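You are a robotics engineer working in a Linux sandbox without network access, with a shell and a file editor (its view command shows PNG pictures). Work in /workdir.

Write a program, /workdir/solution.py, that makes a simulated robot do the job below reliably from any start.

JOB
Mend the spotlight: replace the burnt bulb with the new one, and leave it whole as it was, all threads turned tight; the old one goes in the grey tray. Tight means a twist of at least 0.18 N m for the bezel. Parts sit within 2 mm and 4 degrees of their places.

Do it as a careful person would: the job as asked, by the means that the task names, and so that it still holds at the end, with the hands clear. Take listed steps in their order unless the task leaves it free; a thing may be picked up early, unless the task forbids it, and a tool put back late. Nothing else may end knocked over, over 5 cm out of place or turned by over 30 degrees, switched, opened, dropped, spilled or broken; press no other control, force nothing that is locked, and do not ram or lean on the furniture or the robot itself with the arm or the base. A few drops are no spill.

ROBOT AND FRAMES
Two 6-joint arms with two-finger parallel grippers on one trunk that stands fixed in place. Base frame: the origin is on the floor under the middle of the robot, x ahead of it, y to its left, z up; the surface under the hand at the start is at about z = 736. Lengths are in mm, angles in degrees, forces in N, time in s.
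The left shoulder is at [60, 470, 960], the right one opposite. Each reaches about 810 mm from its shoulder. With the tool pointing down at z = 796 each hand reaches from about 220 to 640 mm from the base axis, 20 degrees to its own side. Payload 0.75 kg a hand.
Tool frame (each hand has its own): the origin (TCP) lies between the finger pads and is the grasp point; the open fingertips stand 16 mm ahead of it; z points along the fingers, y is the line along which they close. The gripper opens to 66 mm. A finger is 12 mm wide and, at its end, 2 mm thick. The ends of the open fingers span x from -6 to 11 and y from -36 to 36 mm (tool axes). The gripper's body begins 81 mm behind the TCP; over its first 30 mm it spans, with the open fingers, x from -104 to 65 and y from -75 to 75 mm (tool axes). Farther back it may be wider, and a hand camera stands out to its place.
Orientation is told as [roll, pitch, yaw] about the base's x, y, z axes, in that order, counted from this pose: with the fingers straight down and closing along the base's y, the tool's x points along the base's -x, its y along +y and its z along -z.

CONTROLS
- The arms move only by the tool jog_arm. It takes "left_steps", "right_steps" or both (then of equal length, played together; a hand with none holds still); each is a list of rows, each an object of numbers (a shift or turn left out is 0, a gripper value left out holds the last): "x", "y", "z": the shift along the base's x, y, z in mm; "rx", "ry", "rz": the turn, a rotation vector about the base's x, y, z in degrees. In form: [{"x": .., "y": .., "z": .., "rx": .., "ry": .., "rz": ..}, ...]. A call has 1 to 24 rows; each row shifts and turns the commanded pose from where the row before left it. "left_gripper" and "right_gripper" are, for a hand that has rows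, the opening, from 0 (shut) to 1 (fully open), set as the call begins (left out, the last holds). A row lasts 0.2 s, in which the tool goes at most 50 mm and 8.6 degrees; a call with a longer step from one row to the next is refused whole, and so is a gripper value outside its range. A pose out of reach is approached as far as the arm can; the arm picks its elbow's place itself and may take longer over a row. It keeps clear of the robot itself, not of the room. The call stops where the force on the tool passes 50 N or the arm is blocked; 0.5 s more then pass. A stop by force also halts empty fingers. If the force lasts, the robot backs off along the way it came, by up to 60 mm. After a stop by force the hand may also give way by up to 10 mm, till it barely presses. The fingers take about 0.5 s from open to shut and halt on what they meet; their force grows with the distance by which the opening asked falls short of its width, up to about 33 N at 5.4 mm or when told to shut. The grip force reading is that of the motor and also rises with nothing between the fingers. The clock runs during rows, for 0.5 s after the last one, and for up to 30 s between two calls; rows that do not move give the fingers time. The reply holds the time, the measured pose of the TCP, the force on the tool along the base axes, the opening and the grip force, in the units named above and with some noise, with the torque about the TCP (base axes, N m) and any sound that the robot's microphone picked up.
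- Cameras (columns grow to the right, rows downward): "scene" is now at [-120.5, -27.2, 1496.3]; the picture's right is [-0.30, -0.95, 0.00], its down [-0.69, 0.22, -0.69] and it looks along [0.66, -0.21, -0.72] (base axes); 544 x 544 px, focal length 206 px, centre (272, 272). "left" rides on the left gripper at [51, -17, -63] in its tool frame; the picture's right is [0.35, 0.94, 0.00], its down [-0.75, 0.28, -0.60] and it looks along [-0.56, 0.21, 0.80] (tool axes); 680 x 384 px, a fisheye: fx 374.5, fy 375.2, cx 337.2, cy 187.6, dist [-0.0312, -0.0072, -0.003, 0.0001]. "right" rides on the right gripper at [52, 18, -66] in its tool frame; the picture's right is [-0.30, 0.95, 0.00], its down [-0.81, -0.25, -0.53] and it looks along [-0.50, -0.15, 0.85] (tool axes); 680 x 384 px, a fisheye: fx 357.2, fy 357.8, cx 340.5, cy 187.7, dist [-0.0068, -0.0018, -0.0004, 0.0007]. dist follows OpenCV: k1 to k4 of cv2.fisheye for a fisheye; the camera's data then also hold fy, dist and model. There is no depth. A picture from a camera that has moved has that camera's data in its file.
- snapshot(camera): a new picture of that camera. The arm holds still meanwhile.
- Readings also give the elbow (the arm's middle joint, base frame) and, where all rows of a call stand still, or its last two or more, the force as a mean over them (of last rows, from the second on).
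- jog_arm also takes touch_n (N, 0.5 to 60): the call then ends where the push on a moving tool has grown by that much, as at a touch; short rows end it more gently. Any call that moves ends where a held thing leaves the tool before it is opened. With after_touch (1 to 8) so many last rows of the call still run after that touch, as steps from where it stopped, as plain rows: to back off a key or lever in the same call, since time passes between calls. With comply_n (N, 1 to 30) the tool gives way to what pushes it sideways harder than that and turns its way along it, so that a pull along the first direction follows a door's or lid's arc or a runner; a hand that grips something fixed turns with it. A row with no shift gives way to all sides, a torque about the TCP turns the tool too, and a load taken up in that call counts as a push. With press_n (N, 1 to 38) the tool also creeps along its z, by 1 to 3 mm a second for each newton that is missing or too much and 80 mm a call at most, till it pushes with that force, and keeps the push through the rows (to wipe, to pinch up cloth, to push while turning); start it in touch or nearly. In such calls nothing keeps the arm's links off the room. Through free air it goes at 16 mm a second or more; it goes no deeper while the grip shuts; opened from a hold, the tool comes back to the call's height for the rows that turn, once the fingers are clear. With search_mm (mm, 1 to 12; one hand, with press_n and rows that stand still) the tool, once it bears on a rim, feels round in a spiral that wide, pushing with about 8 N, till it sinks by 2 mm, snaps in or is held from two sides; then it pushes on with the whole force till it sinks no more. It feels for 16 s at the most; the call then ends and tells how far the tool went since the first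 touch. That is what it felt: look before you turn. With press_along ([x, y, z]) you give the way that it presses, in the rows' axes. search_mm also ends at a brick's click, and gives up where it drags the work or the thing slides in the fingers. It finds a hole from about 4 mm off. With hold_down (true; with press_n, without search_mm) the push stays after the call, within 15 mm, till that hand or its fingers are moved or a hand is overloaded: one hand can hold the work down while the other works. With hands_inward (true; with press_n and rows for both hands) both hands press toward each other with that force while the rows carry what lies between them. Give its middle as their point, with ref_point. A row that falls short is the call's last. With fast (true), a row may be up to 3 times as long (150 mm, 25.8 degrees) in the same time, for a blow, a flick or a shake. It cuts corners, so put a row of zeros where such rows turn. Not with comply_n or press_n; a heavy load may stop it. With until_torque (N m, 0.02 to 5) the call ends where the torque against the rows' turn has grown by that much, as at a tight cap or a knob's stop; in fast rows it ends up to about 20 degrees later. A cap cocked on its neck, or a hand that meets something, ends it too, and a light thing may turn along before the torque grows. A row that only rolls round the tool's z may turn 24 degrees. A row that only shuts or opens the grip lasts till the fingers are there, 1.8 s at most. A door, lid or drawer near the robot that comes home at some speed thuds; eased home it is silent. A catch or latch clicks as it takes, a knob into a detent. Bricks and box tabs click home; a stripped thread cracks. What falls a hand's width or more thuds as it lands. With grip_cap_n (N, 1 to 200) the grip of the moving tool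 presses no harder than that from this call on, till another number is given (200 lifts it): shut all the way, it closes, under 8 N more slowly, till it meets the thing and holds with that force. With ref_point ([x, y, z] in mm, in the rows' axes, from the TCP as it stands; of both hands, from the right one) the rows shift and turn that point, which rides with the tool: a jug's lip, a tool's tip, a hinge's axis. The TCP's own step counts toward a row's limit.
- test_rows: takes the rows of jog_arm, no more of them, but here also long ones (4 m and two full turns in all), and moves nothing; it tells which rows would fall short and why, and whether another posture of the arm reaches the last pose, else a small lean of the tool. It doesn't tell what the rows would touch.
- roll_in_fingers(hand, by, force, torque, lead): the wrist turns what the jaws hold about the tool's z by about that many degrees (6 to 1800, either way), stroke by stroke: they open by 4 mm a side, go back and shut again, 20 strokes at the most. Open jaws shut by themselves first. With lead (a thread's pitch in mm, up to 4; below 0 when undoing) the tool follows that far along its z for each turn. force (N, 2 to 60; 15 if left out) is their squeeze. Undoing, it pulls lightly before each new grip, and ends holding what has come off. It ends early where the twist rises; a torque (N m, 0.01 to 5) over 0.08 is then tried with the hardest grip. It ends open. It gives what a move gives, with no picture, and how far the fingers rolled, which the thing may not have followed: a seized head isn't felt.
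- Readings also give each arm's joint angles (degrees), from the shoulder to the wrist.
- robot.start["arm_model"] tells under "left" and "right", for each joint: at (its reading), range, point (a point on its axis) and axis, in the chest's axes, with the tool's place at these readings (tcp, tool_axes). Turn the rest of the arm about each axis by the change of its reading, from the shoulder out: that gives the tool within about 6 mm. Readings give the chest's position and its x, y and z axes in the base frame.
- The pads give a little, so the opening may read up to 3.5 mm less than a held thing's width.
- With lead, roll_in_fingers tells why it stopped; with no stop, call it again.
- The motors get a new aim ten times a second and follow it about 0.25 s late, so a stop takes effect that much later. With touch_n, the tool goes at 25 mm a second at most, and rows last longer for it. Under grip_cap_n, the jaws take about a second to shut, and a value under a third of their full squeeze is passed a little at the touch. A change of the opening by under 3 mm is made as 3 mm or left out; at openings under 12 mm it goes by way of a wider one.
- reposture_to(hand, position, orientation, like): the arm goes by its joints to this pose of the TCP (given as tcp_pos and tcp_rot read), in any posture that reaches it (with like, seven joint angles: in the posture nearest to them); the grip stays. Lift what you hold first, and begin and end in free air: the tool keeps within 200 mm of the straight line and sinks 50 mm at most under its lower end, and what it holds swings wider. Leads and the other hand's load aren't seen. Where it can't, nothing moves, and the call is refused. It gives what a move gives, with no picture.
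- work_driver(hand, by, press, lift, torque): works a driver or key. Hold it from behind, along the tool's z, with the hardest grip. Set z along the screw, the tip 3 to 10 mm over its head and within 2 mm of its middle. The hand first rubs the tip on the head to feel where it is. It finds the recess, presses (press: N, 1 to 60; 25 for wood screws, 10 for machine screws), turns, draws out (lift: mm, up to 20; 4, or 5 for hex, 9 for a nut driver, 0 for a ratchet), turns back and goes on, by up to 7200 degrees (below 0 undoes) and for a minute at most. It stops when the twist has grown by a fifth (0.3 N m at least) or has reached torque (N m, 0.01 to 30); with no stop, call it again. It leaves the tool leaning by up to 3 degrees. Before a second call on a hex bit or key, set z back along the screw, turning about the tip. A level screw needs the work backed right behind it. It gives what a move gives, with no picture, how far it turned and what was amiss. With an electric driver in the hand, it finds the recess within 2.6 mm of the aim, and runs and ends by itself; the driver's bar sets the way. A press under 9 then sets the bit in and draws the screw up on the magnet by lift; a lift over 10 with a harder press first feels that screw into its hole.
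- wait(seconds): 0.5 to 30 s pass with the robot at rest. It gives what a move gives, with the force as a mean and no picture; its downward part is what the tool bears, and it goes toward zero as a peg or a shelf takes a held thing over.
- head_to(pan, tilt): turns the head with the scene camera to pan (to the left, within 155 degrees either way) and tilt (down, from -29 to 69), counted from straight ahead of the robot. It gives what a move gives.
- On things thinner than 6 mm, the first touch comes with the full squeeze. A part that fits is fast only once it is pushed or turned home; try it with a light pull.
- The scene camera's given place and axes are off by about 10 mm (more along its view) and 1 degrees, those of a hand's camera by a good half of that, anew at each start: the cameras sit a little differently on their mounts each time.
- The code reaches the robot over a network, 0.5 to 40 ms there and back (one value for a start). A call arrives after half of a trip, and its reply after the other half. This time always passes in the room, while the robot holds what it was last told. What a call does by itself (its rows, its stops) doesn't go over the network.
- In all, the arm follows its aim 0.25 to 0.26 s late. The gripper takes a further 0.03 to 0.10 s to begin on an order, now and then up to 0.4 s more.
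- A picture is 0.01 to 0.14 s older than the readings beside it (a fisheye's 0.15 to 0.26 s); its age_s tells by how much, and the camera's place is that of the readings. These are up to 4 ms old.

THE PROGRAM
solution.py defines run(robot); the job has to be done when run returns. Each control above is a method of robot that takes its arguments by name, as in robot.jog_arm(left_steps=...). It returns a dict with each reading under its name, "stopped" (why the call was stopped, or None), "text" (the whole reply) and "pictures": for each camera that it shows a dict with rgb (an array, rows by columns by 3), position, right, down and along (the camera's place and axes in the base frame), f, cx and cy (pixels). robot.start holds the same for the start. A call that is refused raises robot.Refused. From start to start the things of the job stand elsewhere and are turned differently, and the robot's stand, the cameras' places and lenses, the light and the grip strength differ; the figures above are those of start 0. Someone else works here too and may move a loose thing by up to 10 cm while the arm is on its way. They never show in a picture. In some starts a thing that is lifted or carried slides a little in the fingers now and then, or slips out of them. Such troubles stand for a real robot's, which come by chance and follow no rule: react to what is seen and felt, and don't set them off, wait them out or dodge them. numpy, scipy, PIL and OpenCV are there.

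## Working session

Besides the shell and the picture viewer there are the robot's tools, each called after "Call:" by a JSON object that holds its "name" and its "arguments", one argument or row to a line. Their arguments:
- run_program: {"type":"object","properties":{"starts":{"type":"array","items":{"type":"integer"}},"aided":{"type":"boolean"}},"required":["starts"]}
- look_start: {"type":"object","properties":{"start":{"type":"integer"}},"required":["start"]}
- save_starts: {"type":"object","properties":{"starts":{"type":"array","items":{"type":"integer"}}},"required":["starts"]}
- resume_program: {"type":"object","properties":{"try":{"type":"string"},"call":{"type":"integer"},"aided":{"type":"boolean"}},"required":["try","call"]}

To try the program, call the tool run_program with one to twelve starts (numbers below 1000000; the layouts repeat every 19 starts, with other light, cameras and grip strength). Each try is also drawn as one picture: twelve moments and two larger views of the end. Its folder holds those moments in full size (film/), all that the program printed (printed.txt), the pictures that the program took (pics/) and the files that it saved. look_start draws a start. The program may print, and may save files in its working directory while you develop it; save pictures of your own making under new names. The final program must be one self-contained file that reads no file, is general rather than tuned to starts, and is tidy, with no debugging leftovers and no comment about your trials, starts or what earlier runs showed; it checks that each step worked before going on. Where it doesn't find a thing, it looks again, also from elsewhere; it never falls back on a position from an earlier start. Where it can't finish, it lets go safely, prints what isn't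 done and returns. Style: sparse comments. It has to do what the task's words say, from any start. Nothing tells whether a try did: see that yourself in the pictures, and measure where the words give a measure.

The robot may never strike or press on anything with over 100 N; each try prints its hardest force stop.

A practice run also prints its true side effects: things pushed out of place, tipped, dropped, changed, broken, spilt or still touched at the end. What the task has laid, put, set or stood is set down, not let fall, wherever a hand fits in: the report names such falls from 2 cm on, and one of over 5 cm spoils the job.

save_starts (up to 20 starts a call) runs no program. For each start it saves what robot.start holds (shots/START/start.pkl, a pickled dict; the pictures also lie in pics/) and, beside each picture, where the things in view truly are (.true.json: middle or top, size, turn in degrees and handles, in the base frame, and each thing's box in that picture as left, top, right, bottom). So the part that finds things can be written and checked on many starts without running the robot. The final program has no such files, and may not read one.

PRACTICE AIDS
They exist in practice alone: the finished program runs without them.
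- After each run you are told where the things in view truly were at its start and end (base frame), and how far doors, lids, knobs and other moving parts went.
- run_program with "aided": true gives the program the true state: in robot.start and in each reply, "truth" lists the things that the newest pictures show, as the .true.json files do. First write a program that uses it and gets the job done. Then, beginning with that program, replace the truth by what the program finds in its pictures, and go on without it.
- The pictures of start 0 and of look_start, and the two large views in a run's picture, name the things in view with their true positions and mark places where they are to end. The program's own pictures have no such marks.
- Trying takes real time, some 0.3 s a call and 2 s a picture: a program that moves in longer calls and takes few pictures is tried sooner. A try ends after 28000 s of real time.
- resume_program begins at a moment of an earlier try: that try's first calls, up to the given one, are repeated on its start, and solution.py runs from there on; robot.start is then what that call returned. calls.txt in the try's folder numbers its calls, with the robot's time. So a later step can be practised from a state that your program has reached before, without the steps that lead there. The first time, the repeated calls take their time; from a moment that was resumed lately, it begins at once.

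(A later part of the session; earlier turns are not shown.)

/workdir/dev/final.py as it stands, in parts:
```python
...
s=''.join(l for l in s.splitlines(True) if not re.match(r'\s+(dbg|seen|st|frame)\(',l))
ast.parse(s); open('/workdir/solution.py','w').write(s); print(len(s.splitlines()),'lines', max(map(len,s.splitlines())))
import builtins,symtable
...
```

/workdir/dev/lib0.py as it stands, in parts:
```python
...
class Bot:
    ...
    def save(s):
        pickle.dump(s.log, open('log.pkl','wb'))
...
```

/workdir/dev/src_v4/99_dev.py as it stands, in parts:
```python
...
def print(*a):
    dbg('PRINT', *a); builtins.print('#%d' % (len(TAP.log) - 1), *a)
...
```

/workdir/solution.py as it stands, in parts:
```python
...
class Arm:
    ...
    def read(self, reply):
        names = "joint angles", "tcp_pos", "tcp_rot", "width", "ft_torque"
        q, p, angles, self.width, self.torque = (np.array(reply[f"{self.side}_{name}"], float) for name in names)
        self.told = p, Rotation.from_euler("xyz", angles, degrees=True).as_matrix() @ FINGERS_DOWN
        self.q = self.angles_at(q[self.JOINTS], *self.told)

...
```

```bash
cd /workdir; sed -n 1220,1520p solution.py
```

```text
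            raise Trouble(f"the {part.name} is not where it was")
        arm.grip(part.opening)
        arm.settle(grasp() + (part.overlap + 7) * UP, R, 1.4)
        arm.move(grasp(), R)
        arm.settle(grasp(), R, 0.9)
        arm.relax()
        arm.grip(0)
        if not part.fills(arm.width):
            # Shut fingers may stand in a bore, where they would wedge if they opened.
            if arm.width > 3:
                arm.grip(part.opening)
            raise Trouble(f"the fingers missed the {part.name}")
        held = part.solid.seen_from(*arm.pose())
        held = held.turned(swing(held.axis, held.axis * [1, 0, 1]))
        part.solid = held.moved([0, -held.middle[1], 0]).moved(*arm.pose())
        picture = arm.snap()
        self.confirm(part, [picture])
        self.part, self.held, self.source = part, part.solid.seen_from(*arm.pose()), part.solid
        clear = arm.pose()[0] + (self.on_lamp(part.solid) * part.entry + 18) * UP
        if self.is_on_thread(part):
            self.try_lift(picture)
        arm.move(clear, R, 4)

    def try_lift(self, before):
        """Lifts the bezel a little, and puts it back if the lamp is seen to come along."""
        p, R = self.arm.pose()
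        self.arm.move(p + 12 * UP, R, 3)
        disc = lattice((17, 17, 0), 1.5)
        opening = before.project(self.source.at(60) + self.source.scale * disc[norm(disc) < 17])
        after = self.arm.snap()
        if inner_wall(after, opening) < min(inner_wall(before, opening) + 0.1, 0.8):
            self.arm.move(p - 3 * UP, R, 2, free=False)
            self.let_go(self.bezel)
            raise Trouble("the bezel still hangs on its thread")

    def check_hold(self):
        """Looks at the part in the fingers; gives whether it has slid."""
        picture, others = self.arm.snap(), self.solids(self.part)
        was = self.held.moved(picture.tcp, picture.tool)
        same = refine(was, [picture], (0.3, 0.3, 0.03), (0.1, 0.1, 0.1), others=others)
        pinch = was.at(self.part.pinch)
        guesses = [was.moved(pinch - R @ pinch, R) for R in turn(np.outer(range(-24, 25, 8), picture.tool[:, 1]))]
        found = fit(guesses, [picture], (6, 6, 9), (4, 4, 4), others=others, step=3)
        slid = found.match > max(same.match + 0.1, self.part.sure)
        self.held = (found if slid else same).seen_from(picture.tcp, picture.tool)
        return slid

    def place(self, goal):
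        arm, part = self.arm, self.part
        entry = self.on_lamp(goal) * part.entry
        in_tray = in_doubt = self.tray.solid.distance(goal.middle) < 0
        for _ in range(5):
            R = self.stance(arm, part, self.held, goal)[1]
            if R is None:
                raise Trouble(f"the {part.name} cannot be put down as it is held")
            self.travel(goal.foot - R @ self.held.foot + (entry + 20 + 20 * in_tray) * UP, R)
            if in_doubt and not self.confirm(self.tray, [arm.snap()]):
                self.find(self.tray)
                in_doubt, goal = norm((self.tray.solid.foot - goal.foot)[:2]) > 8, self.tray_spots(part)[0]
            elif not self.check_hold():
                break
        else:
            raise Trouble(f"the {part.name} did not come to rest over its place")
        home = lambda: np.r_[(goal.foot - R @ self.held.foot)[:2], goal.lowest() - self.held.moved(0, R).lowest()]
        arm.move(home() + (entry + 8) * UP, R, 4)
        if entry:
            self.insert(home, R, entry)
        else:
            arm.move(home() - 3 * UP, R, 2, free=False)
        if arm.pose()[0][2] > home()[2] + entry + 12:
            raise Trouble(f"the {part.name} did not get down to its place")
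        self.let_go(part)
        part.solid = goal

    def insert(self, home, R, entry):
        """Lowers the held part into its seat, and works it round where it catches on the rim."""
        arm = self.arm
        caught = lambda: arm.pose()[0][2] > home()[2] + (2 if entry > 20 else 3.2)
        for above in (5, 3):
            arm.nudge(home() + (entry + above) * UP, R)
        arm.settle(home() + (entry + 2) * UP, R)
        if entry > 20:
            arm.move(home() + 7 * UP, R, 3, free=False)
            arm.nudge(home() + 5 * UP, R, free=False)
        arm.move(home() - 3 * UP, R, 2, free=False)
        if caught():
            self.check_hold()
        toward = bearing_of(home() - arm.pose()[0])
        for radius, around in itertools.product((1.5, 2.7, 4), (0, 60, -60, 180, 120, -120)):
            if not caught():
                break
            arm.move(np.r_[home()[:2], arm.pose()[0][2] - 3.5] + radius * heading(toward + around), R, free=False)

    def let_go(self, part):
        self.part = None
        self.arm.relax()
        self.arm.grip(part.opening)
        self.back_off(part.overlap + 16)

    def back_off(self, height):
        p, R = self.arm.pose()
        self.arm.move(self.arm.within_reach(p + height * UP, R), R)
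        self.arm.grip(OPEN)

    def recover(self, trouble):
        """Gets an empty hand clear of things, and notes where to look first for a part that has fallen."""
        print(f"Trying again: {trouble}")
        arm, part = self.arm, self.part
        arm.relax()
        if part and not part.fills(arm.width):
            near = norm((arm.pose()[0] - self.neck.foot)[:2]) < 50
            part.solid, self.part = self.seat_of(part)[0] if near else self.source, None
        if not self.part:
            self.back_off(40)

    def bring(self, part, goals, arrived):
        """Moves the part to one of its goals, till it is seen to have arrived."""
        for _ in range(9):
            try:
                if self.part:
                    self.set_aside()
                pictures = self.find(part)
                if part is self.new and top_is_white(part.solid, pictures, self.solids(part)) < -0.1:
                    part.solid = part.solid.turned(turn(180 * part.solid.frame[:, 0]))
                if arrived(part):
                    return
                if self.is_on_thread(part):
                    self.unscrew()
                    pictures = self.find(part)
                self.review(pictures)
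                self.place(self.fetch(part, goals))
            except Trouble as trouble:
                self.recover(trouble)
        raise Failure(f"the {part.name} did not get to its place")

    def set_aside(self):
        spots = self.free_spots(self.part, self.arm.pose()[0]) + [self.source]
        self.place(min(spots, key=lambda spot: self.stance(self.arm, self.part, self.held, spot)[0]))

    # Screwing

    def take_bezel(self, sense):
        """Grips the bezel for a stroke; gives the joint angles along that stroke, a degree apart."""
        arm, bezel, out = self.arm, self.bezel, self.arm.bearing(self.neck.foot)
        lean, half = next((way for way in STROKES if arm.stretch(self.neck.at(62), facing(out + way[1], way[0])) < 574), STROKES[-1])
        R = facing(out - sense * half, lean)
        grasp = lambda: bezel.solid.at(51) - 7 * R[:, 2]
        if norm(arm.pose()[0] - grasp()) > 15:
            self.travel(grasp() + 35 * UP, R)
            self.see_bezel()
            arm.settle(grasp() + 29 * UP, R, 1.4)
            arm.move(grasp(), R)
        else:
            arm.anchor()
            arm.follow(self.arc(grasp(), R, UP, np.linspace(turn_of(arm.pose()[1] @ R.T)[2], 0, 23)[1:]))
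        self.see_bezel()
        arm.settle(grasp(), R, 1.2)
        arm.relax()
        arm.grip(0)
        if not bezel.fills(arm.width):
            raise Trouble("the fingers missed the bezel")
        p, R = arm.pose()
        return self.arc(p - 3 * UP, R, UP if lean else -R[:, 2], sense * np.arange(1, 2 * half + 1))

    def see_bezel(self):
        if not self.confirm(self.bezel, [self.arm.snap()], 2):
            raise Trouble("the bezel does not stand on the lamp")

    def bezel_gap(self):
        return self.bezel.solid.foot[2] - self.neck.foot[2]

    def arc(self, p, R, axis, angles):
        path, centre = [self.arm.q], p + 7 * R[:, 2]
        for Q in turn(np.outer(angles, axis)):
            path.append(self.arm.solve(centre + Q @ (p - centre), Q @ R, path[-1]))
            if path[-1] is None:
                raise Trouble("the bezel is out of reach")
        return path[1:]

    def turn_bezel(self, sense, play):
        """Turns the bezel stroke by stroke, till play tells that it is enough."""
        self.use(self.arms[0])
        troubles = 0
        for _ in range(36):
            try:
                enough = play(self.take_bezel(sense))
                if enough:
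                    return self.let_go(self.bezel)
                self.arm.relax()
                self.arm.grip(OPEN)
            except Trouble as trouble:
                self.arm.grip(OPEN)
                self.recover(trouble)
                self.find(self.bezel)
                troubles += 1
                if troubles > 3 or self.is_aside(self.bezel):
                    break
        raise Trouble("the bezel does not come " + ("loose" if sense > 0 else "tight"))

    def loosen(self, stroke):
        """Plays an anticlockwise stroke; gives whether it ran through. Where the thread's end binds, turns back for a new run."""
        arm, pace = self.arm, 16 if self.bezel_gap() > 2.5 else len(stroke)
        for first in range(0, len(stroke), pace):
            arm.follow(stroke[first:first + pace][::-4][::-1], free=False)
            if pace < len(stroke) and arm.twist() < -0.3:
                arm.relax()
                arm.grip(OPEN)
                arm.follow(self.take_bezel(-1)[3:52:4], free=False)
                return False
        return True

    def unscrew(self):
        turned, gaps = [0], []

        def stops_rising(stroke):
            if not self.loosen(stroke):
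                return False
            gaps.append(self.bezel_gap())
            rise = gaps[-1] - np.interp(turned[-1] - 300, turned, gaps, left=-np.inf)
            turned.append(turned[-1] + len(stroke))
            return gaps[-1] > 3.5 and rise < 0.6

        self.turn_bezel(1, stops_rising)

    def tighten(self, stroke):
        """Plays a clockwise stroke, in short runs near the thread's end; gives whether the bezel came tight."""
        arm, pace, twist = self.arm, 8 if self.bezel_gap() < 1.8 else 40, 0.0
        while stroke and twist < TIGHT:
            run = stroke[:1 if twist > 0.3 else 3 if twist > 0.14 else pace]
            arm.follow(run[::-2][::-1], free=False)
            stroke, twist = stroke[len(run):], arm.twist()
        return twist >= TIGHT

    def screw(self):
        self.turn_bezel(-1, self.tighten)
        self.confirm(self.bezel, [self.look(self.bezel.solid.middle, aside, 160) for aside in (-40, 40)], 2)
        if self.bezel_gap() > 1.6:
            raise Trouble("the bezel came tight before it was home")

    # The whole job

    def open_lamp(self):
        for part in (self.bezel, self.reflector):
            self.bring(part, self.free_spots, self.is_aside)

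    def scrap_bulb(self):
        self.bring(self.old, self.tray_spots, self.is_in_tray)

    def fit_bulb(self):
        self.bring(self.new, self.seat_of, self.is_seated)

    def close_lamp(self):
        for tries_left in (2, 1, 0):
            for part in (self.reflector, self.bezel):
                self.bring(part, self.seat_of, self.is_seated)
            try:
                return self.screw()
            except Trouble as trouble:
                if not tries_left:
                    raise
                print(f"Opening the lamp again: {trouble}")
            self.open_lamp()
            self.fit_bulb()

    def check_scrap(self):
        self.find(self.tray)
        self.scrap_bulb()

    def finish(self):
        """Sets down what is still held and takes the hand away."""
        with suppress(Failure):
            if self.part:
                self.set_aside()
        with suppress(Failure):
            if self.part:
                self.lower_held()
        with suppress(Failure):
            if self.bench:
                self.arm.grip(OPEN)
                self.withdraw()

    def lower_held(self):
        p, R = self.arm.pose()
        with suppress(Stopped):
            self.arm.move(p - (self.held.moved(p, R).lowest() - self.bench.height) * UP, R, 3, free=False, touch_n=15)
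        self.let_go(self.part)


def run(robot):
    job = Job(robot)
    steps = [("finding the things", job.explore), ("opening the lamp", job.open_lamp), ("putting the burnt bulb in the tray", job.scrap_bulb),
             ("fitting the new bulb", job.fit_bulb), ("closing the lamp tight", job.close_lamp), ("checking the tray", job.check_scrap)]
    try:
        while steps:
            steps[0][1]()
            steps.pop(0)
        print("The spotlight is mended.")
    except Exception as failure:
        print(f"Giving up: {failure}. Not done: {', '.join(name for name, _ in steps)}.")
    job.finish()
```

```bash
cd /workdir; ls runs/041_start318/pics | grep png | tr '\n' ' '
```

```text
000_left.png 000_right.png 000_scene.png 008_scene.png 012_left.png 016_left.png 021_left.png 025_left.png 028_left.png 032_left.png 035_left.png 039_left.png 042_left.png 046_left.png 049_left.png 056_right.png 060_right.png 065_right.png 069_right.png 072_right.png 077_right.png 082_right.png 085_right.png 089_right.png 092_right.png 096_right.png 104_left.png 108_left.png 113_left.png 117_left.png 122_left.png 135_left.png 146_left.png 159_left.png 180_left.png 204_left.png 225_left.png 248_left.png 268_left.png 294_left.png 298_left.png 302_left.png 306_left.png 314_left.png 318_left.png 323_left.png 333_left.png 338_left.png 342_left.png 346_left.png 350_left.png 358_left.png 363_left.png 373_left.png 378_left.png 382_left.png 386_left.png 390_left.png 399_left.png 405_left.png 407_left.png 417_left.png 421_left.png 425_left.png 430_left.png 434_left.png 438_left.png 442_left.png 452_left.png 458_left.png 475_left.png 479_left.png 483_left.png 488_left.png 492_left.png 497_left.png 501_left.png 505_left.png 514_left.png 522_left.png 526_left.png 531_left.png 535_left.png 539_left.png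 548_left.png 553_left.png 565_left.png 569_left.png 573_left.png 578_left.png 582_left.png 586_left.png 590_left.png 599_left.png 604_left.png 619_left.png 623_left.png 627_left.png 631_left.png 635_left.png 649_left.png 663_left.png 676_left.png 691_left.png 706_left.png 737_left.png 755_left.png 759_left.png 764_left.png 768_left.png 
```

```bash
cd /workdir/runs/041_start318/pics; python3 -c "
from PIL import Image, ImageDraw
names=['505','514','522','526','548','553','565','569','755']
W=Image.new('RGB',(680*3,384*3))
for i,n in enumerate(names):
    im=Image.open(n+'_left.png').convert('RGB'); ImageDraw.Draw(im).text((5,5),n,fill=(255,0,0)); W.paste(im,(680*(i%3),384*(i//3)))
W.save('/tmp/s318.png')"
```

```text
(no output)
```

View /tmp/s318.png

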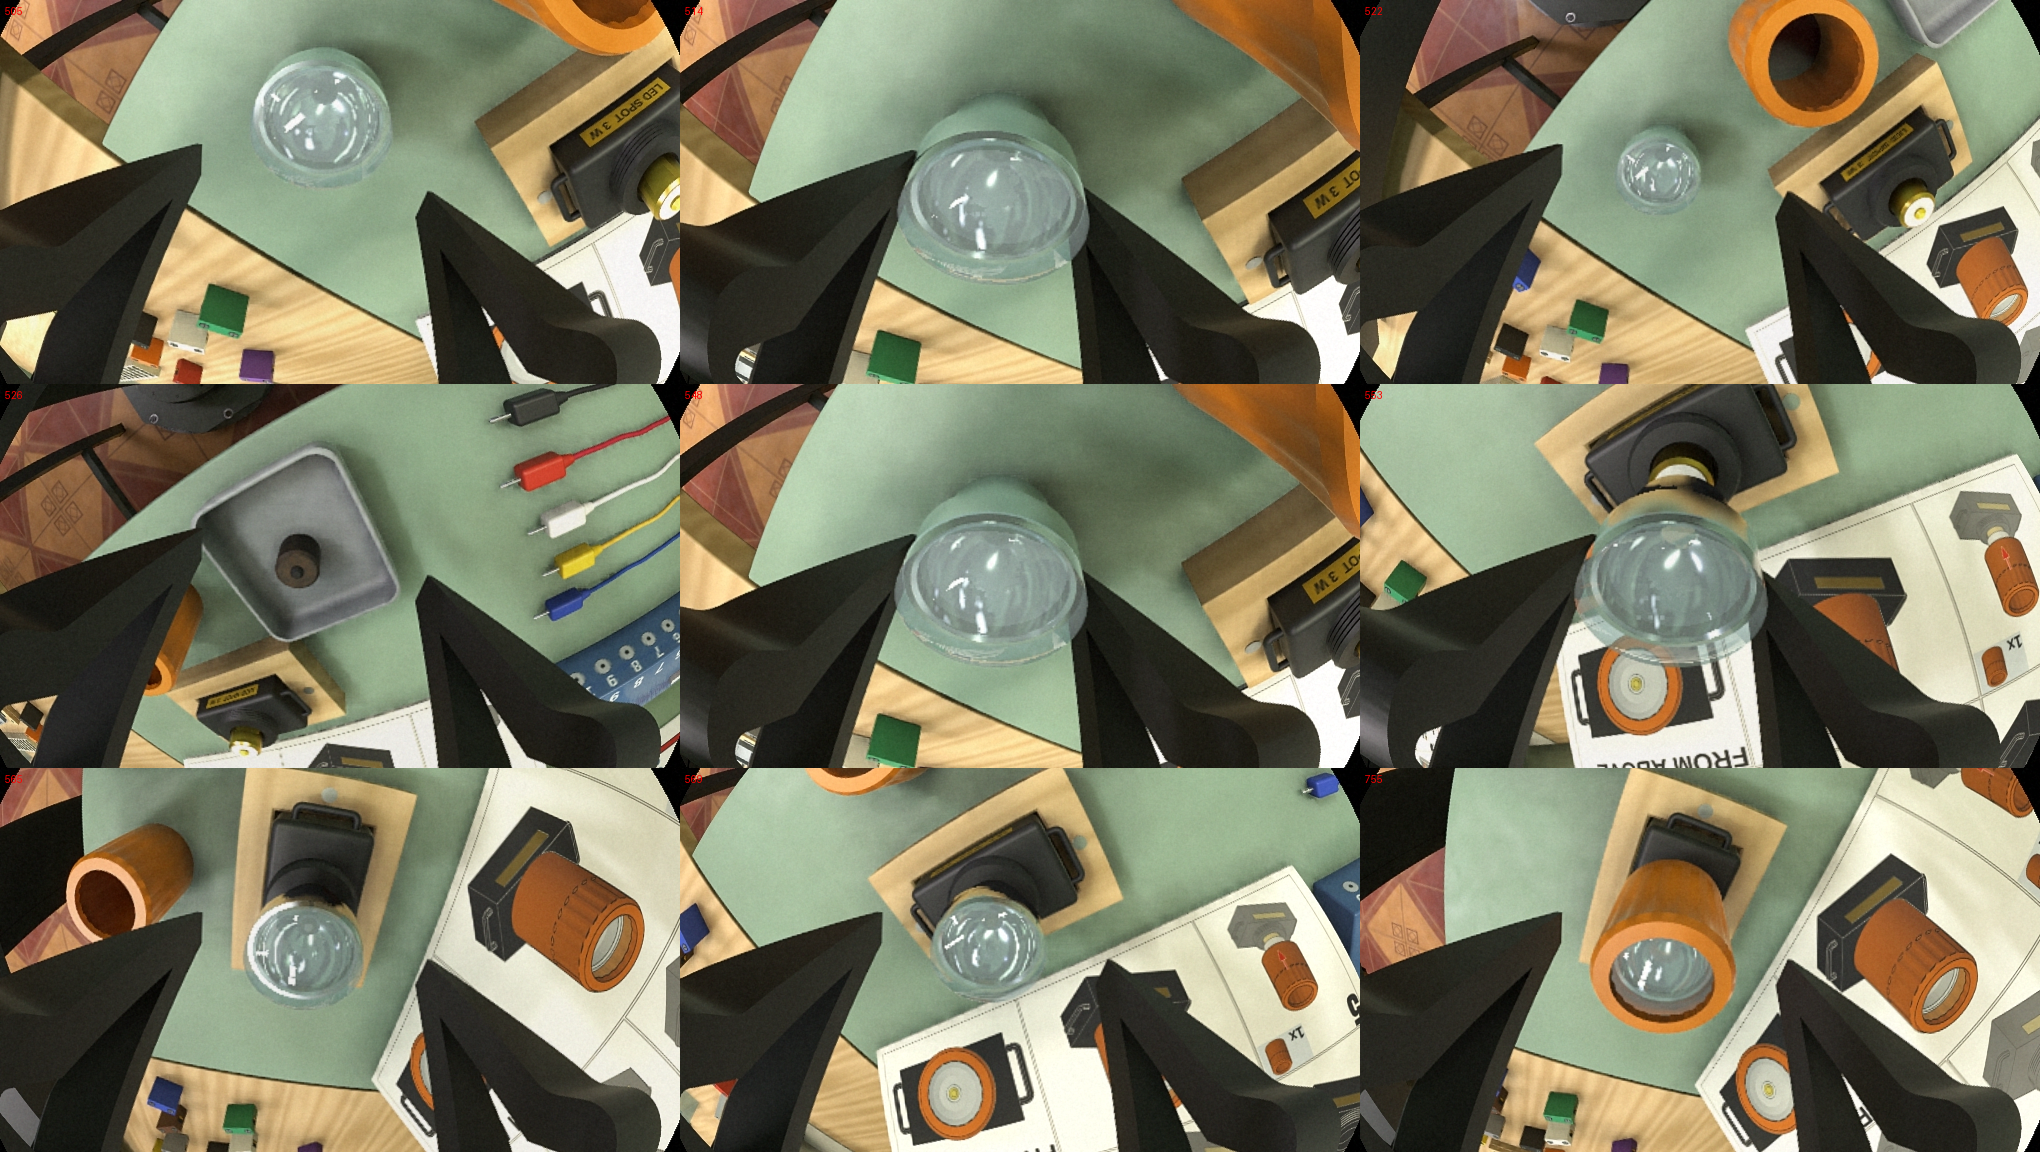

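```bash
cd /workdir/dev && cat final.py && cp /workdir/solution.py /workdir/dev/solution_run041.py && python3 - <<'E'
import re, ast
p='/workdir/solution.py'
s=open(p).read()
t=re.sub(r'\n{4,}','\n\n\n',s)
assert ast.dump(ast.parse(s))==ast.dump(ast.parse(t))
open(p,'w').write(t)
print(len(s.splitlines()),len(t.splitlines()))
print([w for w in ('truth','open(','pickle','imwrite','.save','debug') if w in t])
E
```

```text
import re,glob,ast
s=''.join(open(f).read() for f in sorted(glob.glob('/workdir/dev/src/[0-8]*.py')))
s=''.join(l for l in s.splitlines(True) if not re.match(r'\s+(dbg|seen|st|frame)\(',l))
ast.parse(s); open('/workdir/solution.py','w').write(s); print(len(s.splitlines()),'lines', max(map(len,s.splitlines())))
import builtins,symtable
t=symtable.symtable(s,'s','exec'); top={x.get_name() for x in t.get_symbols() if x.is_assigned() or x.is_imported()}; used=set()
def walk(t):
    for x in t.get_symbols():
        if x.is_referenced() and (x.is_global() or t.get_type()=='module'):
            used.add(x.get_name())
    for c in t.get_children(): walk(c)
walk(t); print('undefined',used-top-set(dir(builtins)),'unused',top-used)
for m in set(re.findall(r'    def (\w+)\(self',s)):
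    if not re.search(r'\.'+m+r'\b',s) and m!='__init__': print('unused method',m)
1519 1517
[]
```

Call:
{"name": "run_program", "arguments": {
  "starts": [396,397,398,399,400,401,402,403,404,416]
}}

```text
start 396: the program ran to its end; ended at 1134 s after 722 calls; force stops 0; side effects: none; picture: runs/042_start396/film.png
truly, at the start (base frame, mm): new bulb middle [381.0, 80.0, 756.0], turned -139.0 degrees; bezel middle [467.0, 129.0, 811.0], turned -80.0 degrees; grey tray top [480.0, -5.0, 748.0], turned -68.0 degrees; terminal block middle [380.0, -157.0, 761.0], turned -103.0 degrees; terminal block middle [451.0, -205.0, 761.0], turned -90.0 degrees; terminal block middle [390.0, -241.0, 761.0], turned -80.0 degrees; scrap tray middle [480.0, -5.0, 756.0], turned -68.0 degrees; terminal block middle [416.0, -284.0, 761.0], turned -90.0 degrees; terminal block middle [523.0, -210.0, 761.0], turned -81.0 degrees; red plug middle [336.0, 371.0, 751.0], turned -80.0 degrees; black plug middle [296.0, 369.0, 751.0], turned -80.0 degrees; lamp body middle [467.0, 129.0, 771.0], turned -80.0 degrees; terminal block middle [477.0, -274.0, 761.0], turned -80.0 degrees; white plug middle [374.0, 389.0, 751.0], turned -80.0 degrees; yellow plug middle [412.0, 403.0, 751.0], turned -80.0 degrees; terminal block middle [376.0, -337.0, 761.0], turned -95.0 degrees
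truly, at the end (base frame, mm): reflector middle [468.0, 129.0, 813.0], turned -80.0 degrees; lens middle [468.0, 129.0, 831.0], turned -79.0 degrees; bezel middle [467.0, 129.0, 811.0], turned 60.0 degrees; burnt bulb middle [484.0, -6.0, 760.0], turned -101.0 degrees; grey tray top [481.0, -6.0, 748.0], turned -68.0 degrees; black plug middle [296.0, 369.0, 751.0], turned -80.0 degrees; terminal block middle [376.0, -337.0, 761.0], turned -95.0 degrees; red plug middle [336.0, 371.0, 751.0], turned -80.0 degrees; white plug middle [374.0, 389.0, 751.0], turned -80.0 degrees; yellow plug middle [412.0, 403.0, 751.0], turned -80.0 degrees; terminal block middle [436.0, -344.0, 761.0], turned -56.0 degrees; terminal block middle [416.0, -284.0, 761.0], turned -90.0 degrees; terminal block middle [390.0, -241.0, 761.0], turned -80.0 degrees; blue plug middle [453.0, 398.0, 751.0], turned -80.0 degrees; terminal block middle [477.0, -274.0, 761.0], turned -80.0 degrees; terminal base middle [467.0, -531.0, 801.0], turned -80.0 degrees
Trying again: the bezel is not where it was
The spotlight is mended.

start 397: the program ran to its end; ended at 1030 s after 654 calls; force stops 0; side effects: none; picture: runs/042_start397/film.png
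truly, at the start (base frame, mm): new bulb middle [358.0, 57.0, 742.0], turned 113.0 degrees; reflector middle [438.0, 110.0, 798.0], turned -87.0 degrees; lens middle [438.0, 110.0, 815.0], turned -87.0 degrees; bezel middle [438.0, 110.0, 796.0], turned -87.0 degrees; grey tray top [486.0, 8.0, 735.0], turned -78.0 degrees; terminal block middle [380.0, -162.0, 749.0], turned -100.0 degrees; terminal block middle [285.0, -207.0, 749.0], turned -82.0 degrees; terminal block middle [369.0, -251.0, 749.0], turned -136.0 degrees; terminal block middle [430.0, -217.0, 749.0], turned -68.0 degrees; lamp body middle [438.0, 110.0, 757.0], turned -87.0 degrees; scrap tray middle [486.0, 8.0, 744.0], turned -78.0 degrees; terminal block middle [318.0, -294.0, 749.0], turned -87.0 degrees; terminal block middle [375.0, -314.0, 749.0], turned -55.0 degrees; red plug middle [338.0, 366.0, 738.0], turned -87.0 degrees; black plug middle [298.0, 369.0, 738.0], turned -87.0 degrees; white plug middle [378.0, 380.0, 738.0], turned -87.0 degrees
truly, at the end (base frame, mm): new bulb middle [438.0, 110.0, 780.0], turned 124.0 degrees; reflector middle [438.0, 111.0, 798.0], turned -86.0 degrees; lens middle [437.0, 111.0, 815.0], turned -87.0 degrees; bezel middle [438.0, 110.0, 796.0], turned 13.0 degrees; burnt bulb middle [487.0, 5.0, 747.0], turned -62.0 degrees; grey tray top [486.0, 8.0, 735.0], turned -78.0 degrees; terminal block middle [299.0, -372.0, 749.0], turned -77.0 degrees; black plug middle [298.0, 369.0, 738.0], turned -87.0 degrees; red plug middle [338.0, 366.0, 738.0], turned -87.0 degrees; terminal block middle [318.0, -294.0, 749.0], turned -87.0 degrees; terminal block middle [375.0, -314.0, 749.0], turned -55.0 degrees; white plug middle [378.0, 380.0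, 738.0], turned -87.0 degrees; terminal block middle [416.0, -377.0, 749.0], turned -111.0 degrees; yellow plug middle [417.0, 389.0, 738.0], turned -87.0 degrees; terminal block middle [369.0, -251.0, 749.0], turned -136.0 degrees; blue plug middle [458.0, 379.0, 738.0], turned -87.0 degrees
The spotlight is mended.

start 398: the program ran to its end; ended at 1044 s after 637 calls; force stops 0; side effects: sl bezel on the floor; picture: runs/042_start398/film.png
truly, at the start (base frame, mm): new bulb middle [457.0, -259.0, 752.0], turned -61.0 degrees; reflector middle [460.0, -151.0, 815.0], turned -100.0 degrees; lens middle [460.0, -151.0, 835.0], turned -100.0 degrees; bezel middle [460.0, -151.0, 813.0], turned -100.0 degrees; grey tray top [379.0, -29.0, 743.0], turned 168.0 degrees; black plug middle [380.0, 132.0, 746.0], turned -100.0 degrees; red plug middle [419.0, 121.0, 746.0], turned -100.0 degrees; scrap tray middle [379.0, -29.0, 751.0], turned 168.0 degrees; white plug middle [460.0, 126.0, 746.0], turned -100.0 degrees; terminal block middle [384.0, -382.0, 757.0], turned -127.0 degrees; terminal block middle [345.0, -447.0, 757.0], turned -43.0 degrees; yellow plug middle [501.0, 126.0, 746.0], turned -100.0 degrees; terminal block middle [343.0, -503.0, 757.0], turned -111.0 degrees; terminal block middle [237.0, -434.0, 757.0], turned -102.0 degrees; terminal block middle [430.0, -500.0, 757.0], turned -134.0 degrees; blue plug middle [538.0, 107.0, 746.0], turned -100.0 degrees
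truly, at the end (base frame, mm): new bulb middle [460.0, -152.0, 795.0], turned -46.0 degrees; reflector middle [461.0, -152.0, 815.0], turned -100.0 degrees; lens middle [461.0, -151.0, 835.0], turned -100.0 degrees; burnt bulb middle [382.0, -24.0, 756.0], turned -93.0 degrees; grey tray top [383.0, -16.0, 743.0], turned 156.0 degrees; terminal block middle [345.0, -447.0, 757.0], turned -43.0 degrees; terminal block middle [237.0, -434.0, 757.0], turned -102.0 degrees; terminal block middle [384.0, -382.0, 757.0], turned -127.0 degrees; terminal block middle [267.0, -502.0, 757.0], turned -109.0 degrees; terminal block middle [207.0, -473.0, 757.0], turned -105.0 degrees; terminal block middle [343.0, -503.0, 757.0], turned -111.0 degrees; terminal block middle [430.0, -500.0, 757.0], turned -134.0 degrees; terminal block middle [219.0, -571.0, 757.0], turned -65.0 degrees; terminal block middle [450.0, -576.0, 757.0], turned -125.0 degrees; terminal block middle [344.0, -639.0, 757.0], turned -86.0 degrees; lamp body middle [460.0, -152.0, 769.0], turned -100.0 degrees
Trying again: the right arm stopped: stopped in row 6 (right hand): the held thing left the tool; the commanded pose is now the measured one
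Giving up: the bezel was not found. Not done: closing the lamp tight, checking the tray.

start 399: the program ran to its end; ended at 1340 s after 842 calls; force stops 0; side effects: none; picture: runs/042_start399/film.png
truly, at the start (base frame, mm): new bulb middle [372.0, 52.0, 750.0], turned -159.0 degrees; reflector middle [479.0, 91.0, 813.0], turned -76.0 degrees; lens middle [479.0, 91.0, 834.0], turned -76.0 degrees; bezel middle [479.0, 91.0, 811.0], turned -76.0 degrees; grey tray top [508.0, -63.0, 740.0], turned -92.0 degrees; scrap tray middle [508.0, -63.0, 748.0], turned -92.0 degrees; terminal block middle [415.0, -238.0, 754.0], turned -76.0 degrees; lamp body middle [479.0, 91.0, 766.0], turned -76.0 degrees; terminal block middle [440.0, -277.0, 754.0], turned -58.0 degrees; terminal block middle [539.0, -192.0, 754.0], turned -98.0 degrees; black plug middle [292.0, 319.0, 743.0], turned -76.0 degrees; red plug middle [332.0, 324.0, 743.0], turned -76.0 degrees; terminal block middle [510.0, -254.0, 754.0], turned -75.0 degrees; white plug middle [368.0, 345.0, 743.0], turned -76.0 degrees; yellow plug middle [406.0, 361.0, 743.0], turned -76.0 degrees; terminal block middle [411.0, -342.0, 754.0], turned -54.0 degrees
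truly, at the end (base frame, mm): reflector middle [479.0, 91.0, 813.0], turned -76.0 degrees; lens middle [479.0, 92.0, 833.0], turned -75.0 degrees; bezel middle [479.0, 91.0, 811.0], turned 57.0 degrees; burnt bulb middle [511.0, -61.0, 753.0], turned -113.0 degrees; grey tray top [508.0, -63.0, 740.0], turned -92.0 degrees; black plug middle [292.0, 319.0, 743.0], turned -76.0 degrees; red plug middle [332.0, 324.0, 743.0], turned -76.0 degrees; white plug middle [368.0, 345.0, 743.0], turned -76.0 degrees; terminal block middle [410.0, -424.0, 754.0], turned -38.0 degrees; terminal block middle [411.0, -342.0, 754.0], turned -54.0 degrees; yellow plug middle [406.0, 361.0, 743.0], turned -76.0 degrees; blue plug middle [447.0, 359.0, 743.0], turned -76.0 degrees; terminal block middle [440.0, -277.0, 754.0], turned -58.0 degrees; terminal block middle [415.0, -238.0, 754.0], turned -76.0 degrees; terminal block middle [506.0, -301.0, 754.0], turned -73.0 degrees; terminal block middle [523.0, -371.0, 754.0], turned -87.0 degrees
Trying again: the new bulb is not where it was
Trying again: the left arm stopped: stopped in row 6 (left hand): the held thing left the tool; the commanded pose is now the measured one
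The spotlight is mended.

start 400: the program ran to its end; ended at 1186 s after 757 calls; force stops 0; side effects: none; picture: runs/042_start400/film.png
truly, at the start (base frame, mm): new bulb middle [561.0, -29.0, 750.0], turned -48.0 degrees; reflector middle [476.0, 52.0, 806.0], turned -82.0 degrees; bezel middle [476.0, 52.0, 804.0], turned -82.0 degrees; grey tray top [399.0, -17.0, 742.0], turned -72.0 degrees; lamp body middle [476.0, 52.0, 765.0], turned -82.0 degrees; black plug middle [314.0, 299.0, 745.0], turned -82.0 degrees; red plug middle [354.0, 299.0, 745.0], turned -82.0 degrees; terminal block middle [350.0, -263.0, 755.0], turned -98.0 degrees; scrap tray middle [399.0, -17.0, 750.0], turned -72.0 degrees; terminal block middle [430.0, -245.0, 755.0], turned -130.0 degrees; white plug middle [392.0, 316.0, 745.0], turned -82.0 degrees; yellow plug middle [431.0, 329.0, 745.0], turned -82.0 degrees; terminal block middle [385.0, -314.0, 755.0], turned -82.0 degrees; blue plug middle [472.0, 322.0, 745.0], turned -82.0 degrees; terminal block middle [482.0, -295.0, 755.0], turned -63.0 degrees; terminal block middle [391.0, -361.0, 755.0], turned -82.0 degrees
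truly, at the end (base frame, mm): reflector middle [476.0, 52.0, 806.0], turned -83.0 degrees; lens middle [476.0, 51.0, 824.0], turned -84.0 degrees; bezel middle [476.0, 52.0, 804.0], turned -91.0 degrees; burnt bulb middle [400.0, -16.0, 754.0], turned -107.0 degrees; grey tray top [399.0, -17.0, 742.0], turned -72.0 degrees; terminal block middle [366.0, -442.0, 755.0], turned -46.0 degrees; terminal block middle [391.0, -361.0, 755.0], turned -82.0 degrees; black plug middle [314.0, 299.0, 745.0], turned -82.0 degrees; terminal block middle [385.0, -314.0, 755.0], turned -82.0 degrees; red plug middle [354.0, 299.0, 745.0], turned -82.0 degrees; terminal block middle [426.0, -395.0, 755.0], turned -79.0 degrees; white plug middle [392.0, 316.0, 745.0], turned -82.0 degrees; terminal block middle [350.0, -263.0, 755.0], turned -98.0 degrees; yellow plug middle [431.0, 329.0, 745.0], turned -82.0 degrees; blue plug middle [472.0, 322.0, 745.0], turned -82.0 degrees; terminal block middle [430.0, -245.0, 755.0], turned -130.0 degrees
The spotlight is mended.

start 401: the program ran to its end; ended at 1068 s after 680 calls; force stops 0; side effects: none; picture: runs/042_start401/film.png
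truly, at the start (base frame, mm): new bulb middle [372.0, 289.0, 749.0], turned -130.0 degrees; reflector middle [482.0, 199.0, 813.0], turned -75.0 degrees; lens middle [482.0, 199.0, 832.0], turned -75.0 degrees; bezel middle [482.0, 199.0, 811.0], turned 108.0 degrees; grey tray top [436.0, 34.0, 740.0], turned -99.0 degrees; terminal block middle [408.0, -111.0, 753.0], turned -50.0 degrees; scrap tray middle [436.0, 34.0, 748.0], turned -99.0 degrees; terminal block middle [478.0, -116.0, 753.0], turned -117.0 degrees; terminal block middle [435.0, -176.0, 753.0], turned -75.0 degrees; terminal block middle [424.0, -225.0, 753.0], turned -69.0 degrees; terminal block middle [538.0, -146.0, 753.0], turned -55.0 degrees; red plug middle [332.0, 430.0, 743.0], turned -75.0 degrees; lamp body middle [482.0, 199.0, 766.0], turned -75.0 degrees; white plug middle [368.0, 451.0, 743.0], turned -75.0 degrees; black plug middle [292.0, 425.0, 743.0], turned -75.0 degrees; yellow plug middle [405.0, 468.0, 743.0], turned -75.0 degrees
truly, at the end (base frame, mm): reflector middle [482.0, 199.0, 813.0], turned -77.0 degrees; lens middle [482.0, 198.0, 832.0], turned -76.0 degrees; bezel middle [482.0, 199.0, 810.0], turned 29.0 degrees; burnt bulb middle [437.0, 37.0, 753.0], turned -91.0 degrees; grey tray top [437.0, 33.0, 740.0], turned -99.0 degrees; black plug middle [292.0, 425.0, 743.0], turned -75.0 degrees; red plug middle [332.0, 430.0, 743.0], turned -75.0 degrees; white plug middle [368.0, 451.0, 743.0], turned -75.0 degrees; yellow plug middle [405.0, 468.0, 743.0], turned -75.0 degrees; terminal block middle [427.0, -279.0, 753.0], turned -129.0 degrees; blue plug middle [446.0, 467.0, 743.0], turned -75.0 degrees; terminal block middle [424.0, -225.0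, 753.0], turned -69.0 degrees; lamp body middle [482.0, 199.0, 766.0], turned -76.0 degrees; terminal block middle [435.0, -176.0, 753.0], turned -75.0 degrees; terminal base middle [534.0, -459.0, 786.0], turned -75.0 degrees; terminal block middle [515.0, -224.0, 753.0], turned -67.0 degrees
The spotlight is mended.

start 402: the program ran to its end; ended at 1268 s after 800 calls; force stops 0; side effects: none; picture: runs/042_start402/film.png
truly, at the start (base frame, mm): new bulb middle [410.0, 137.0, 758.0], turned 175.0 degrees; reflector middle [472.0, -68.0, 818.0], turned -83.0 degrees; lens middle [472.0, -68.0, 836.0], turned -83.0 degrees; bezel middle [472.0, -68.0, 815.0], turned -83.0 degrees; grey tray top [432.0, -193.0, 749.0], turned -94.0 degrees; scrap tray middle [432.0, -193.0, 757.0], turned -94.0 degrees; terminal block middle [465.0, -335.0, 762.0], turned -117.0 degrees; terminal block middle [403.0, -403.0, 762.0], turned -59.0 degrees; lamp body middle [472.0, -68.0, 773.0], turned -83.0 degrees; terminal block middle [473.0, -416.0, 762.0], turned -65.0 degrees; terminal block middle [348.0, -433.0, 762.0], turned -110.0 degrees; terminal block middle [541.0, -398.0, 762.0], turned -134.0 degrees; black plug middle [314.0, 181.0, 753.0], turned -83.0 degrees; red plug middle [355.0, 180.0, 753.0], turned -83.0 degrees; terminal block middle [380.0, -480.0, 762.0], turned -83.0 degrees; terminal block middle [478.0, -472.0, 762.0], turned -88.0 degrees
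truly, at the end (base frame, mm): new bulb middle [472.0, -68.0, 798.0], turned 117.0 degrees; reflector middle [472.0, -68.0, 818.0], turned -86.0 degrees; lens middle [471.0, -68.0, 836.0], turned -92.0 degrees; bezel middle [472.0, -68.0, 815.0], turned -10.0 degrees; burnt bulb middle [432.0, -191.0, 762.0], turned -91.0 degrees; grey tray top [432.0, -193.0, 749.0], turned -94.0 degrees; terminal block middle [348.0, -433.0, 762.0], turned -110.0 degrees; terminal block middle [403.0, -403.0, 762.0], turned -59.0 degrees; terminal block middle [380.0, -480.0, 762.0], turned -83.0 degrees; terminal block middle [465.0, -335.0, 762.0], turned -117.0 degrees; terminal block middle [473.0, -416.0, 762.0], turned -65.0 degrees; terminal block middle [478.0, -472.0, 762.0], turned -88.0 degrees; terminal block middle [359.0, -567.0, 762.0], turned -55.0 degrees; black plug middle [314.0, 181.0, 753.0], turned -83.0 degrees; white plug middle [393.0, 197.0, 753.0], turned -83.0 degrees; red plug middle [355.0, 180.0, 753.0], turned -83.0 degrees
The spotlight is mended.

start 403: the program ran to its end; ended at 1000 s after 653 calls; force stops 0; side effects: none; picture: runs/042_start403/film.png
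truly, at the start (base frame, mm): new bulb middle [318.0, -128.0, 757.0], turned -94.0 degrees; reflector middle [460.0, -106.0, 816.0], turned -101.0 degrees; lens middle [460.0, -106.0, 834.0], turned -101.0 degrees; bezel middle [460.0, -106.0, 815.0], turned 127.0 degrees; grey tray top [339.0, -221.0, 748.0], turned -107.0 degrees; lamp body middle [460.0, -106.0, 772.0], turned -101.0 degrees; black plug middle [385.0, 179.0, 752.0], turned -101.0 degrees; red plug middle [424.0, 167.0, 752.0], turned -101.0 degrees; scrap tray middle [339.0, -221.0, 757.0], turned -107.0 degrees; white plug middle [465.0, 171.0, 752.0], turned -101.0 degrees; terminal block middle [282.0, -375.0, 764.0], turned -102.0 degrees; yellow plug middle [506.0, 171.0, 752.0], turned -101.0 degrees; terminal block middle [315.0, -430.0, 764.0], turned -73.0 degrees; terminal block middle [388.0, -442.0, 764.0], turned -88.0 degrees; blue plug middle [543.0, 151.0, 752.0], turned -101.0 degrees; terminal block middle [232.0, -401.0, 764.0], turned -138.0 degrees
truly, at the end (base frame, mm): new bulb middle [460.0, -105.0, 796.0], turned -107.0 degrees; reflector middle [459.0, -105.0, 816.0], turned -103.0 degrees; lens middle [459.0, -105.0, 834.0], turned -102.0 degrees; bezel middle [460.0, -105.0, 814.0], turned 23.0 degrees; burnt bulb middle [341.0, -219.0, 761.0], turned -117.0 degrees; grey tray top [339.0, -221.0, 748.0], turned -107.0 degrees; terminal block middle [282.0, -375.0, 764.0], turned -102.0 degrees; terminal block middle [315.0, -430.0, 764.0], turned -73.0 degrees; terminal block middle [232.0, -401.0, 764.0], turned -138.0 degrees; terminal block middle [388.0, -442.0, 764.0], turned -88.0 degrees; terminal block middle [212.0, -467.0, 764.0], turned -70.0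 degrees; terminal block middle [300.0, -508.0, 764.0], turned -79.0 degrees; scrap tray middle [339.0, -221.0, 757.0], turned -107.0 degrees; terminal block middle [430.0, -487.0, 764.0], turned -104.0 degrees; terminal block middle [220.0, -538.0, 764.0], turned -116.0 degrees; terminal block middle [328.0, -553.0, 764.0], turned -100.0 degrees
The spotlight is mended.

start 404: the program ran to its end; ended at 1137 s after 715 calls; force stops 0; side effects: none; picture: runs/042_start404/film.png
truly, at the start (base frame, mm): new bulb middle [443.0, -165.0, 747.0], turned 81.0 degrees; reflector middle [478.0, -83.0, 803.0], turned -98.0 degrees; lens middle [478.0, -83.0, 820.0], turned -98.0 degrees; bezel middle [478.0, -83.0, 801.0], turned -98.0 degrees; grey tray top [363.0, -167.0, 740.0], turned -94.0 degrees; black plug middle [391.0, 199.0, 743.0], turned -98.0 degrees; red plug middle [430.0, 188.0, 743.0], turned -98.0 degrees; lamp body middle [478.0, -83.0, 762.0], turned -98.0 degrees; white plug middle [471.0, 194.0, 743.0], turned -98.0 degrees; terminal block middle [393.0, -362.0, 754.0], turned -86.0 degrees; terminal block middle [307.0, -356.0, 754.0], turned -110.0 degrees; scrap tray middle [363.0, -167.0, 748.0], turned -94.0 degrees; yellow plug middle [512.0, 195.0, 743.0], turned -98.0 degrees; terminal block middle [251.0, -382.0, 754.0], turned -91.0 degrees; terminal block middle [383.0, -428.0, 754.0], turned -95.0 degrees; blue plug middle [550.0, 178.0, 743.0], turned -98.0 degrees
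truly, at the end (base frame, mm): new bulb middle [478.0, -82.0, 785.0], turned 25.0 degrees; reflector middle [478.0, -83.0, 803.0], turned -100.0 degrees; lens middle [477.0, -83.0, 820.0], turned -100.0 degrees; bezel middle [478.0, -82.0, 801.0], turned -34.0 degrees; burnt bulb middle [365.0, -166.0, 751.0], turned -96.0 degrees; grey tray top [363.0, -167.0, 740.0], turned -94.0 degrees; terminal block middle [307.0, -356.0, 754.0], turned -110.0 degrees; terminal block middle [251.0, -382.0, 754.0], turned -91.0 degrees; terminal block middle [266.0, -437.0, 754.0], turned -72.0 degrees; terminal block middle [393.0, -362.0, 754.0], turned -86.0 degrees; terminal block middle [383.0, -428.0, 754.0], turned -95.0 degrees; terminal block middle [360.0, -467.0, 754.0], turned -98.0 degrees; terminal block middle [225.0, -486.0, 754.0], turned -111.0 degrees; terminal block middle [358.0, -528.0, 754.0], turned -110.0 degrees; terminal block middle [439.0, -475.0, 754.0], turned -147.0 degrees; terminal block middle [484.0, -465.0, 754.0], turned -142.0 degrees
The spotlight is mended.

start 416: the program ran to its end; ended at 1026 s after 658 calls; force stops 0; side effects: none; picture: runs/042_start416/film.png
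truly, at the start (base frame, mm): new bulb middle [358.0, 57.0, 742.0], turned 113.0 degrees; reflector middle [438.0, 110.0, 798.0], turned -87.0 degrees; lens middle [438.0, 110.0, 815.0], turned -87.0 degrees; bezel middle [438.0, 110.0, 796.0], turned -87.0 degrees; grey tray top [486.0, 7.0, 735.0], turned -78.0 degrees; terminal block middle [380.0, -162.0, 749.0], turned -100.0 degrees; lamp body middle [438.0, 110.0, 757.0], turned -87.0 degrees; scrap tray middle [486.0, 7.0, 744.0], turned -78.0 degrees; terminal block middle [284.0, -207.0, 749.0], turned -82.0 degrees; terminal block middle [430.0, -217.0, 749.0], turned -68.0 degrees; terminal block middle [369.0, -251.0, 749.0], turned -136.0 degrees; red plug middle [338.0, 366.0, 738.0], turned -87.0 degrees; black plug middle [298.0, 369.0, 738.0], turned -87.0 degrees; white plug middle [378.0, 380.0, 738.0], turned -87.0 degrees; terminal block middle [318.0, -295.0, 749.0], turned -87.0 degrees; yellow plug middle [417.0, 389.0, 738.0], turned -87.0 degrees
truly, at the end (base frame, mm): new bulb middle [438.0, 109.0, 780.0], turned 123.0 degrees; reflector middle [439.0, 109.0, 798.0], turned -86.0 degrees; lens middle [439.0, 109.0, 815.0], turned -85.0 degrees; bezel middle [438.0, 110.0, 796.0], turned 20.0 degrees; burnt bulb middle [495.0, 8.0, 747.0], turned -91.0 degrees; grey tray top [486.0, 7.0, 735.0], turned -78.0 degrees; terminal block middle [298.0, -372.0, 749.0], turned -77.0 degrees; black plug middle [298.0, 369.0, 738.0], turned -87.0 degrees; red plug middle [338.0, 366.0, 738.0], turned -87.0 degrees; terminal block middle [318.0, -295.0, 749.0], turned -87.0 degrees; terminal block middle [375.0, -314.0, 749.0], turned -55.0 degrees; white plug middle [378.0, 380.0, 738.0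], turned -87.0 degrees; terminal block middle [416.0, -377.0, 749.0], turned -111.0 degrees; yellow plug middle [417.0, 389.0, 738.0], turned -87.0 degrees; terminal block middle [369.0, -251.0, 749.0], turned -136.0 degrees; blue plug middle [458.0, 379.0, 738.0], turned -87.0 degrees
The spotlight is mended.
```

```bash
cd /workdir/runs/042_start398; cmp solution.py /workdir/solution.py && echo same; ls pics | grep png | tr '\n' ' '; echo; awk '{print $1,$2,$4}' calls.txt | sed -n 470,560p | tr '\n' ';'
```

```text
same
000_left.png 000_right.png 000_scene.png 008_scene.png 011_right.png 016_right.png 021_right.png 025_right.png 028_right.png 032_right.png 036_right.png 040_right.png 043_right.png 047_right.png 050_right.png 057_left.png 061_left.png 065_left.png 069_left.png 072_left.png 076_left.png 080_left.png 083_left.png 087_left.png 090_left.png 094_left.png 102_right.png 106_right.png 111_right.png 115_right.png 120_right.png 132_right.png 144_right.png 158_right.png 183_right.png 204_right.png 224_right.png 247_right.png 268_right.png 290_right.png 294_right.png 298_right.png 303_right.png 311_right.png 314_right.png 320_right.png 330_right.png 334_right.png 339_right.png 343_right.png 347_right.png 357_right.png 363_right.png 373_right.png 377_right.png 381_right.png 386_right.png 390_right.png 397_right.png 402_right.png 404_right.png 415_right.png 419_right.png 423_right.png 427_right.png 431_right.png 436_right.png 443_right.png 448_right.png 462_right.png 466_right.png 470_right.png 474_right.png 478_right.png 482_right.png 486_right.png 491_right.png 505_right.png 510_right.png 529_right.png 533_right.png 537_right.png 541_right.png 545_right.png 550_right.png 554_right.png 562_right.png 572_right.png 576_right.png 581_right.png 585_right.png 589_right.png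 593_right.png 597_right.png 601_right.png 606_right.png 610_right.png 614_right.png 618_right.png 622_right.png 626_right.png 630_right.png 639_left.png 643_left.png 647_left.png 651_left.png 656_left.png 660_left.png 664_left.png 668_left.png 672_left.png 676_left.png 680_left.png 685_left.png 
470 715.7 jog_arm;471 716.6 jog_arm;472 717.7 jog_arm;473 718.7 jog_arm;474 721.0 jog_arm;475 721.7 jog_arm;476 723.7 jog_arm;477 726.0 jog_arm;478 727.6 jog_arm;479 728.3 reposture_to;480 731.3 jog_arm;481 732.0 jog_arm;482 732.0 snapshot;483 732.8 reposture_to;484 735.7 jog_arm;485 736.4 jog_arm;486 736.5 snapshot;487 737.2 reposture_to;488 739.9 jog_arm;489 740.7 jog_arm;490 740.7 snapshot;491 743.8 reposture_to;492 747.5 jog_arm;493 748.3 jog_arm;494 748.3 snapshot;495 749.4 reposture_to;496 752.8 jog_arm;497 753.5 jog_arm;498 753.5 snapshot;499 754.3 reposture_to;500 759.2 jog_arm;501 760.0 jog_arm;502 760.0 snapshot;503 761.5 reposture_to;504 765.9 jog_arm;505 766.6 jog_arm;506 766.6 snapshot;507 767.9 jog_arm;508 769.0 jog_arm;509 771.3 jog_arm;510 772.3 jog_arm;511 773.0 jog_arm;512 774.3 jog_arm;513 775.0 jog_arm;514 775.1 snapshot;515 777.1 jog_arm;516 777.9 reposture_to;517 780.0 jog_arm;518 780.8 jog_arm;519 783.5 jog_arm;520 785.5 jog_arm;521 786.2 reposture_to;522 788.1 jog_arm;523 788.9 jog_arm;524 788.9 snapshot;525 789.8 reposture_to;526 793.1 jog_arm;527 793.9 jog_arm;528 793.9 snapshot;529 794.8 reposture_to;530 799.1 jog_arm;531 799.8 jog_arm;532 799.9 snapshot;533 806.6 reposture_to;534 808.5 jog_arm;535 809.2 jog_arm;536 809.2 snapshot;537 810.0 reposture_to;538 812.7 jog_arm;539 813.5 jog_arm;540 813.5 snapshot;541 814.2 reposture_to;542 817.4 jog_arm;543 818.1 jog_arm;544 818.1 snapshot;545 818.9 reposture_to;546 821.8 jog_arm;547 822.5 jog_arm;548 822.5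 snapshot;549 834.4 reposture_to;550 838.6 jog_arm;551 839.3 jog_arm;552 839.3 snapshot;553 840.1 reposture_to;554 843.4 jog_arm;555 844.1 jog_arm;556 844.1 snapshot;557 844.9 reposture_to;558 847.8 jog_arm;559 848.6 jog_arm;560 848.6 snapshot;
```

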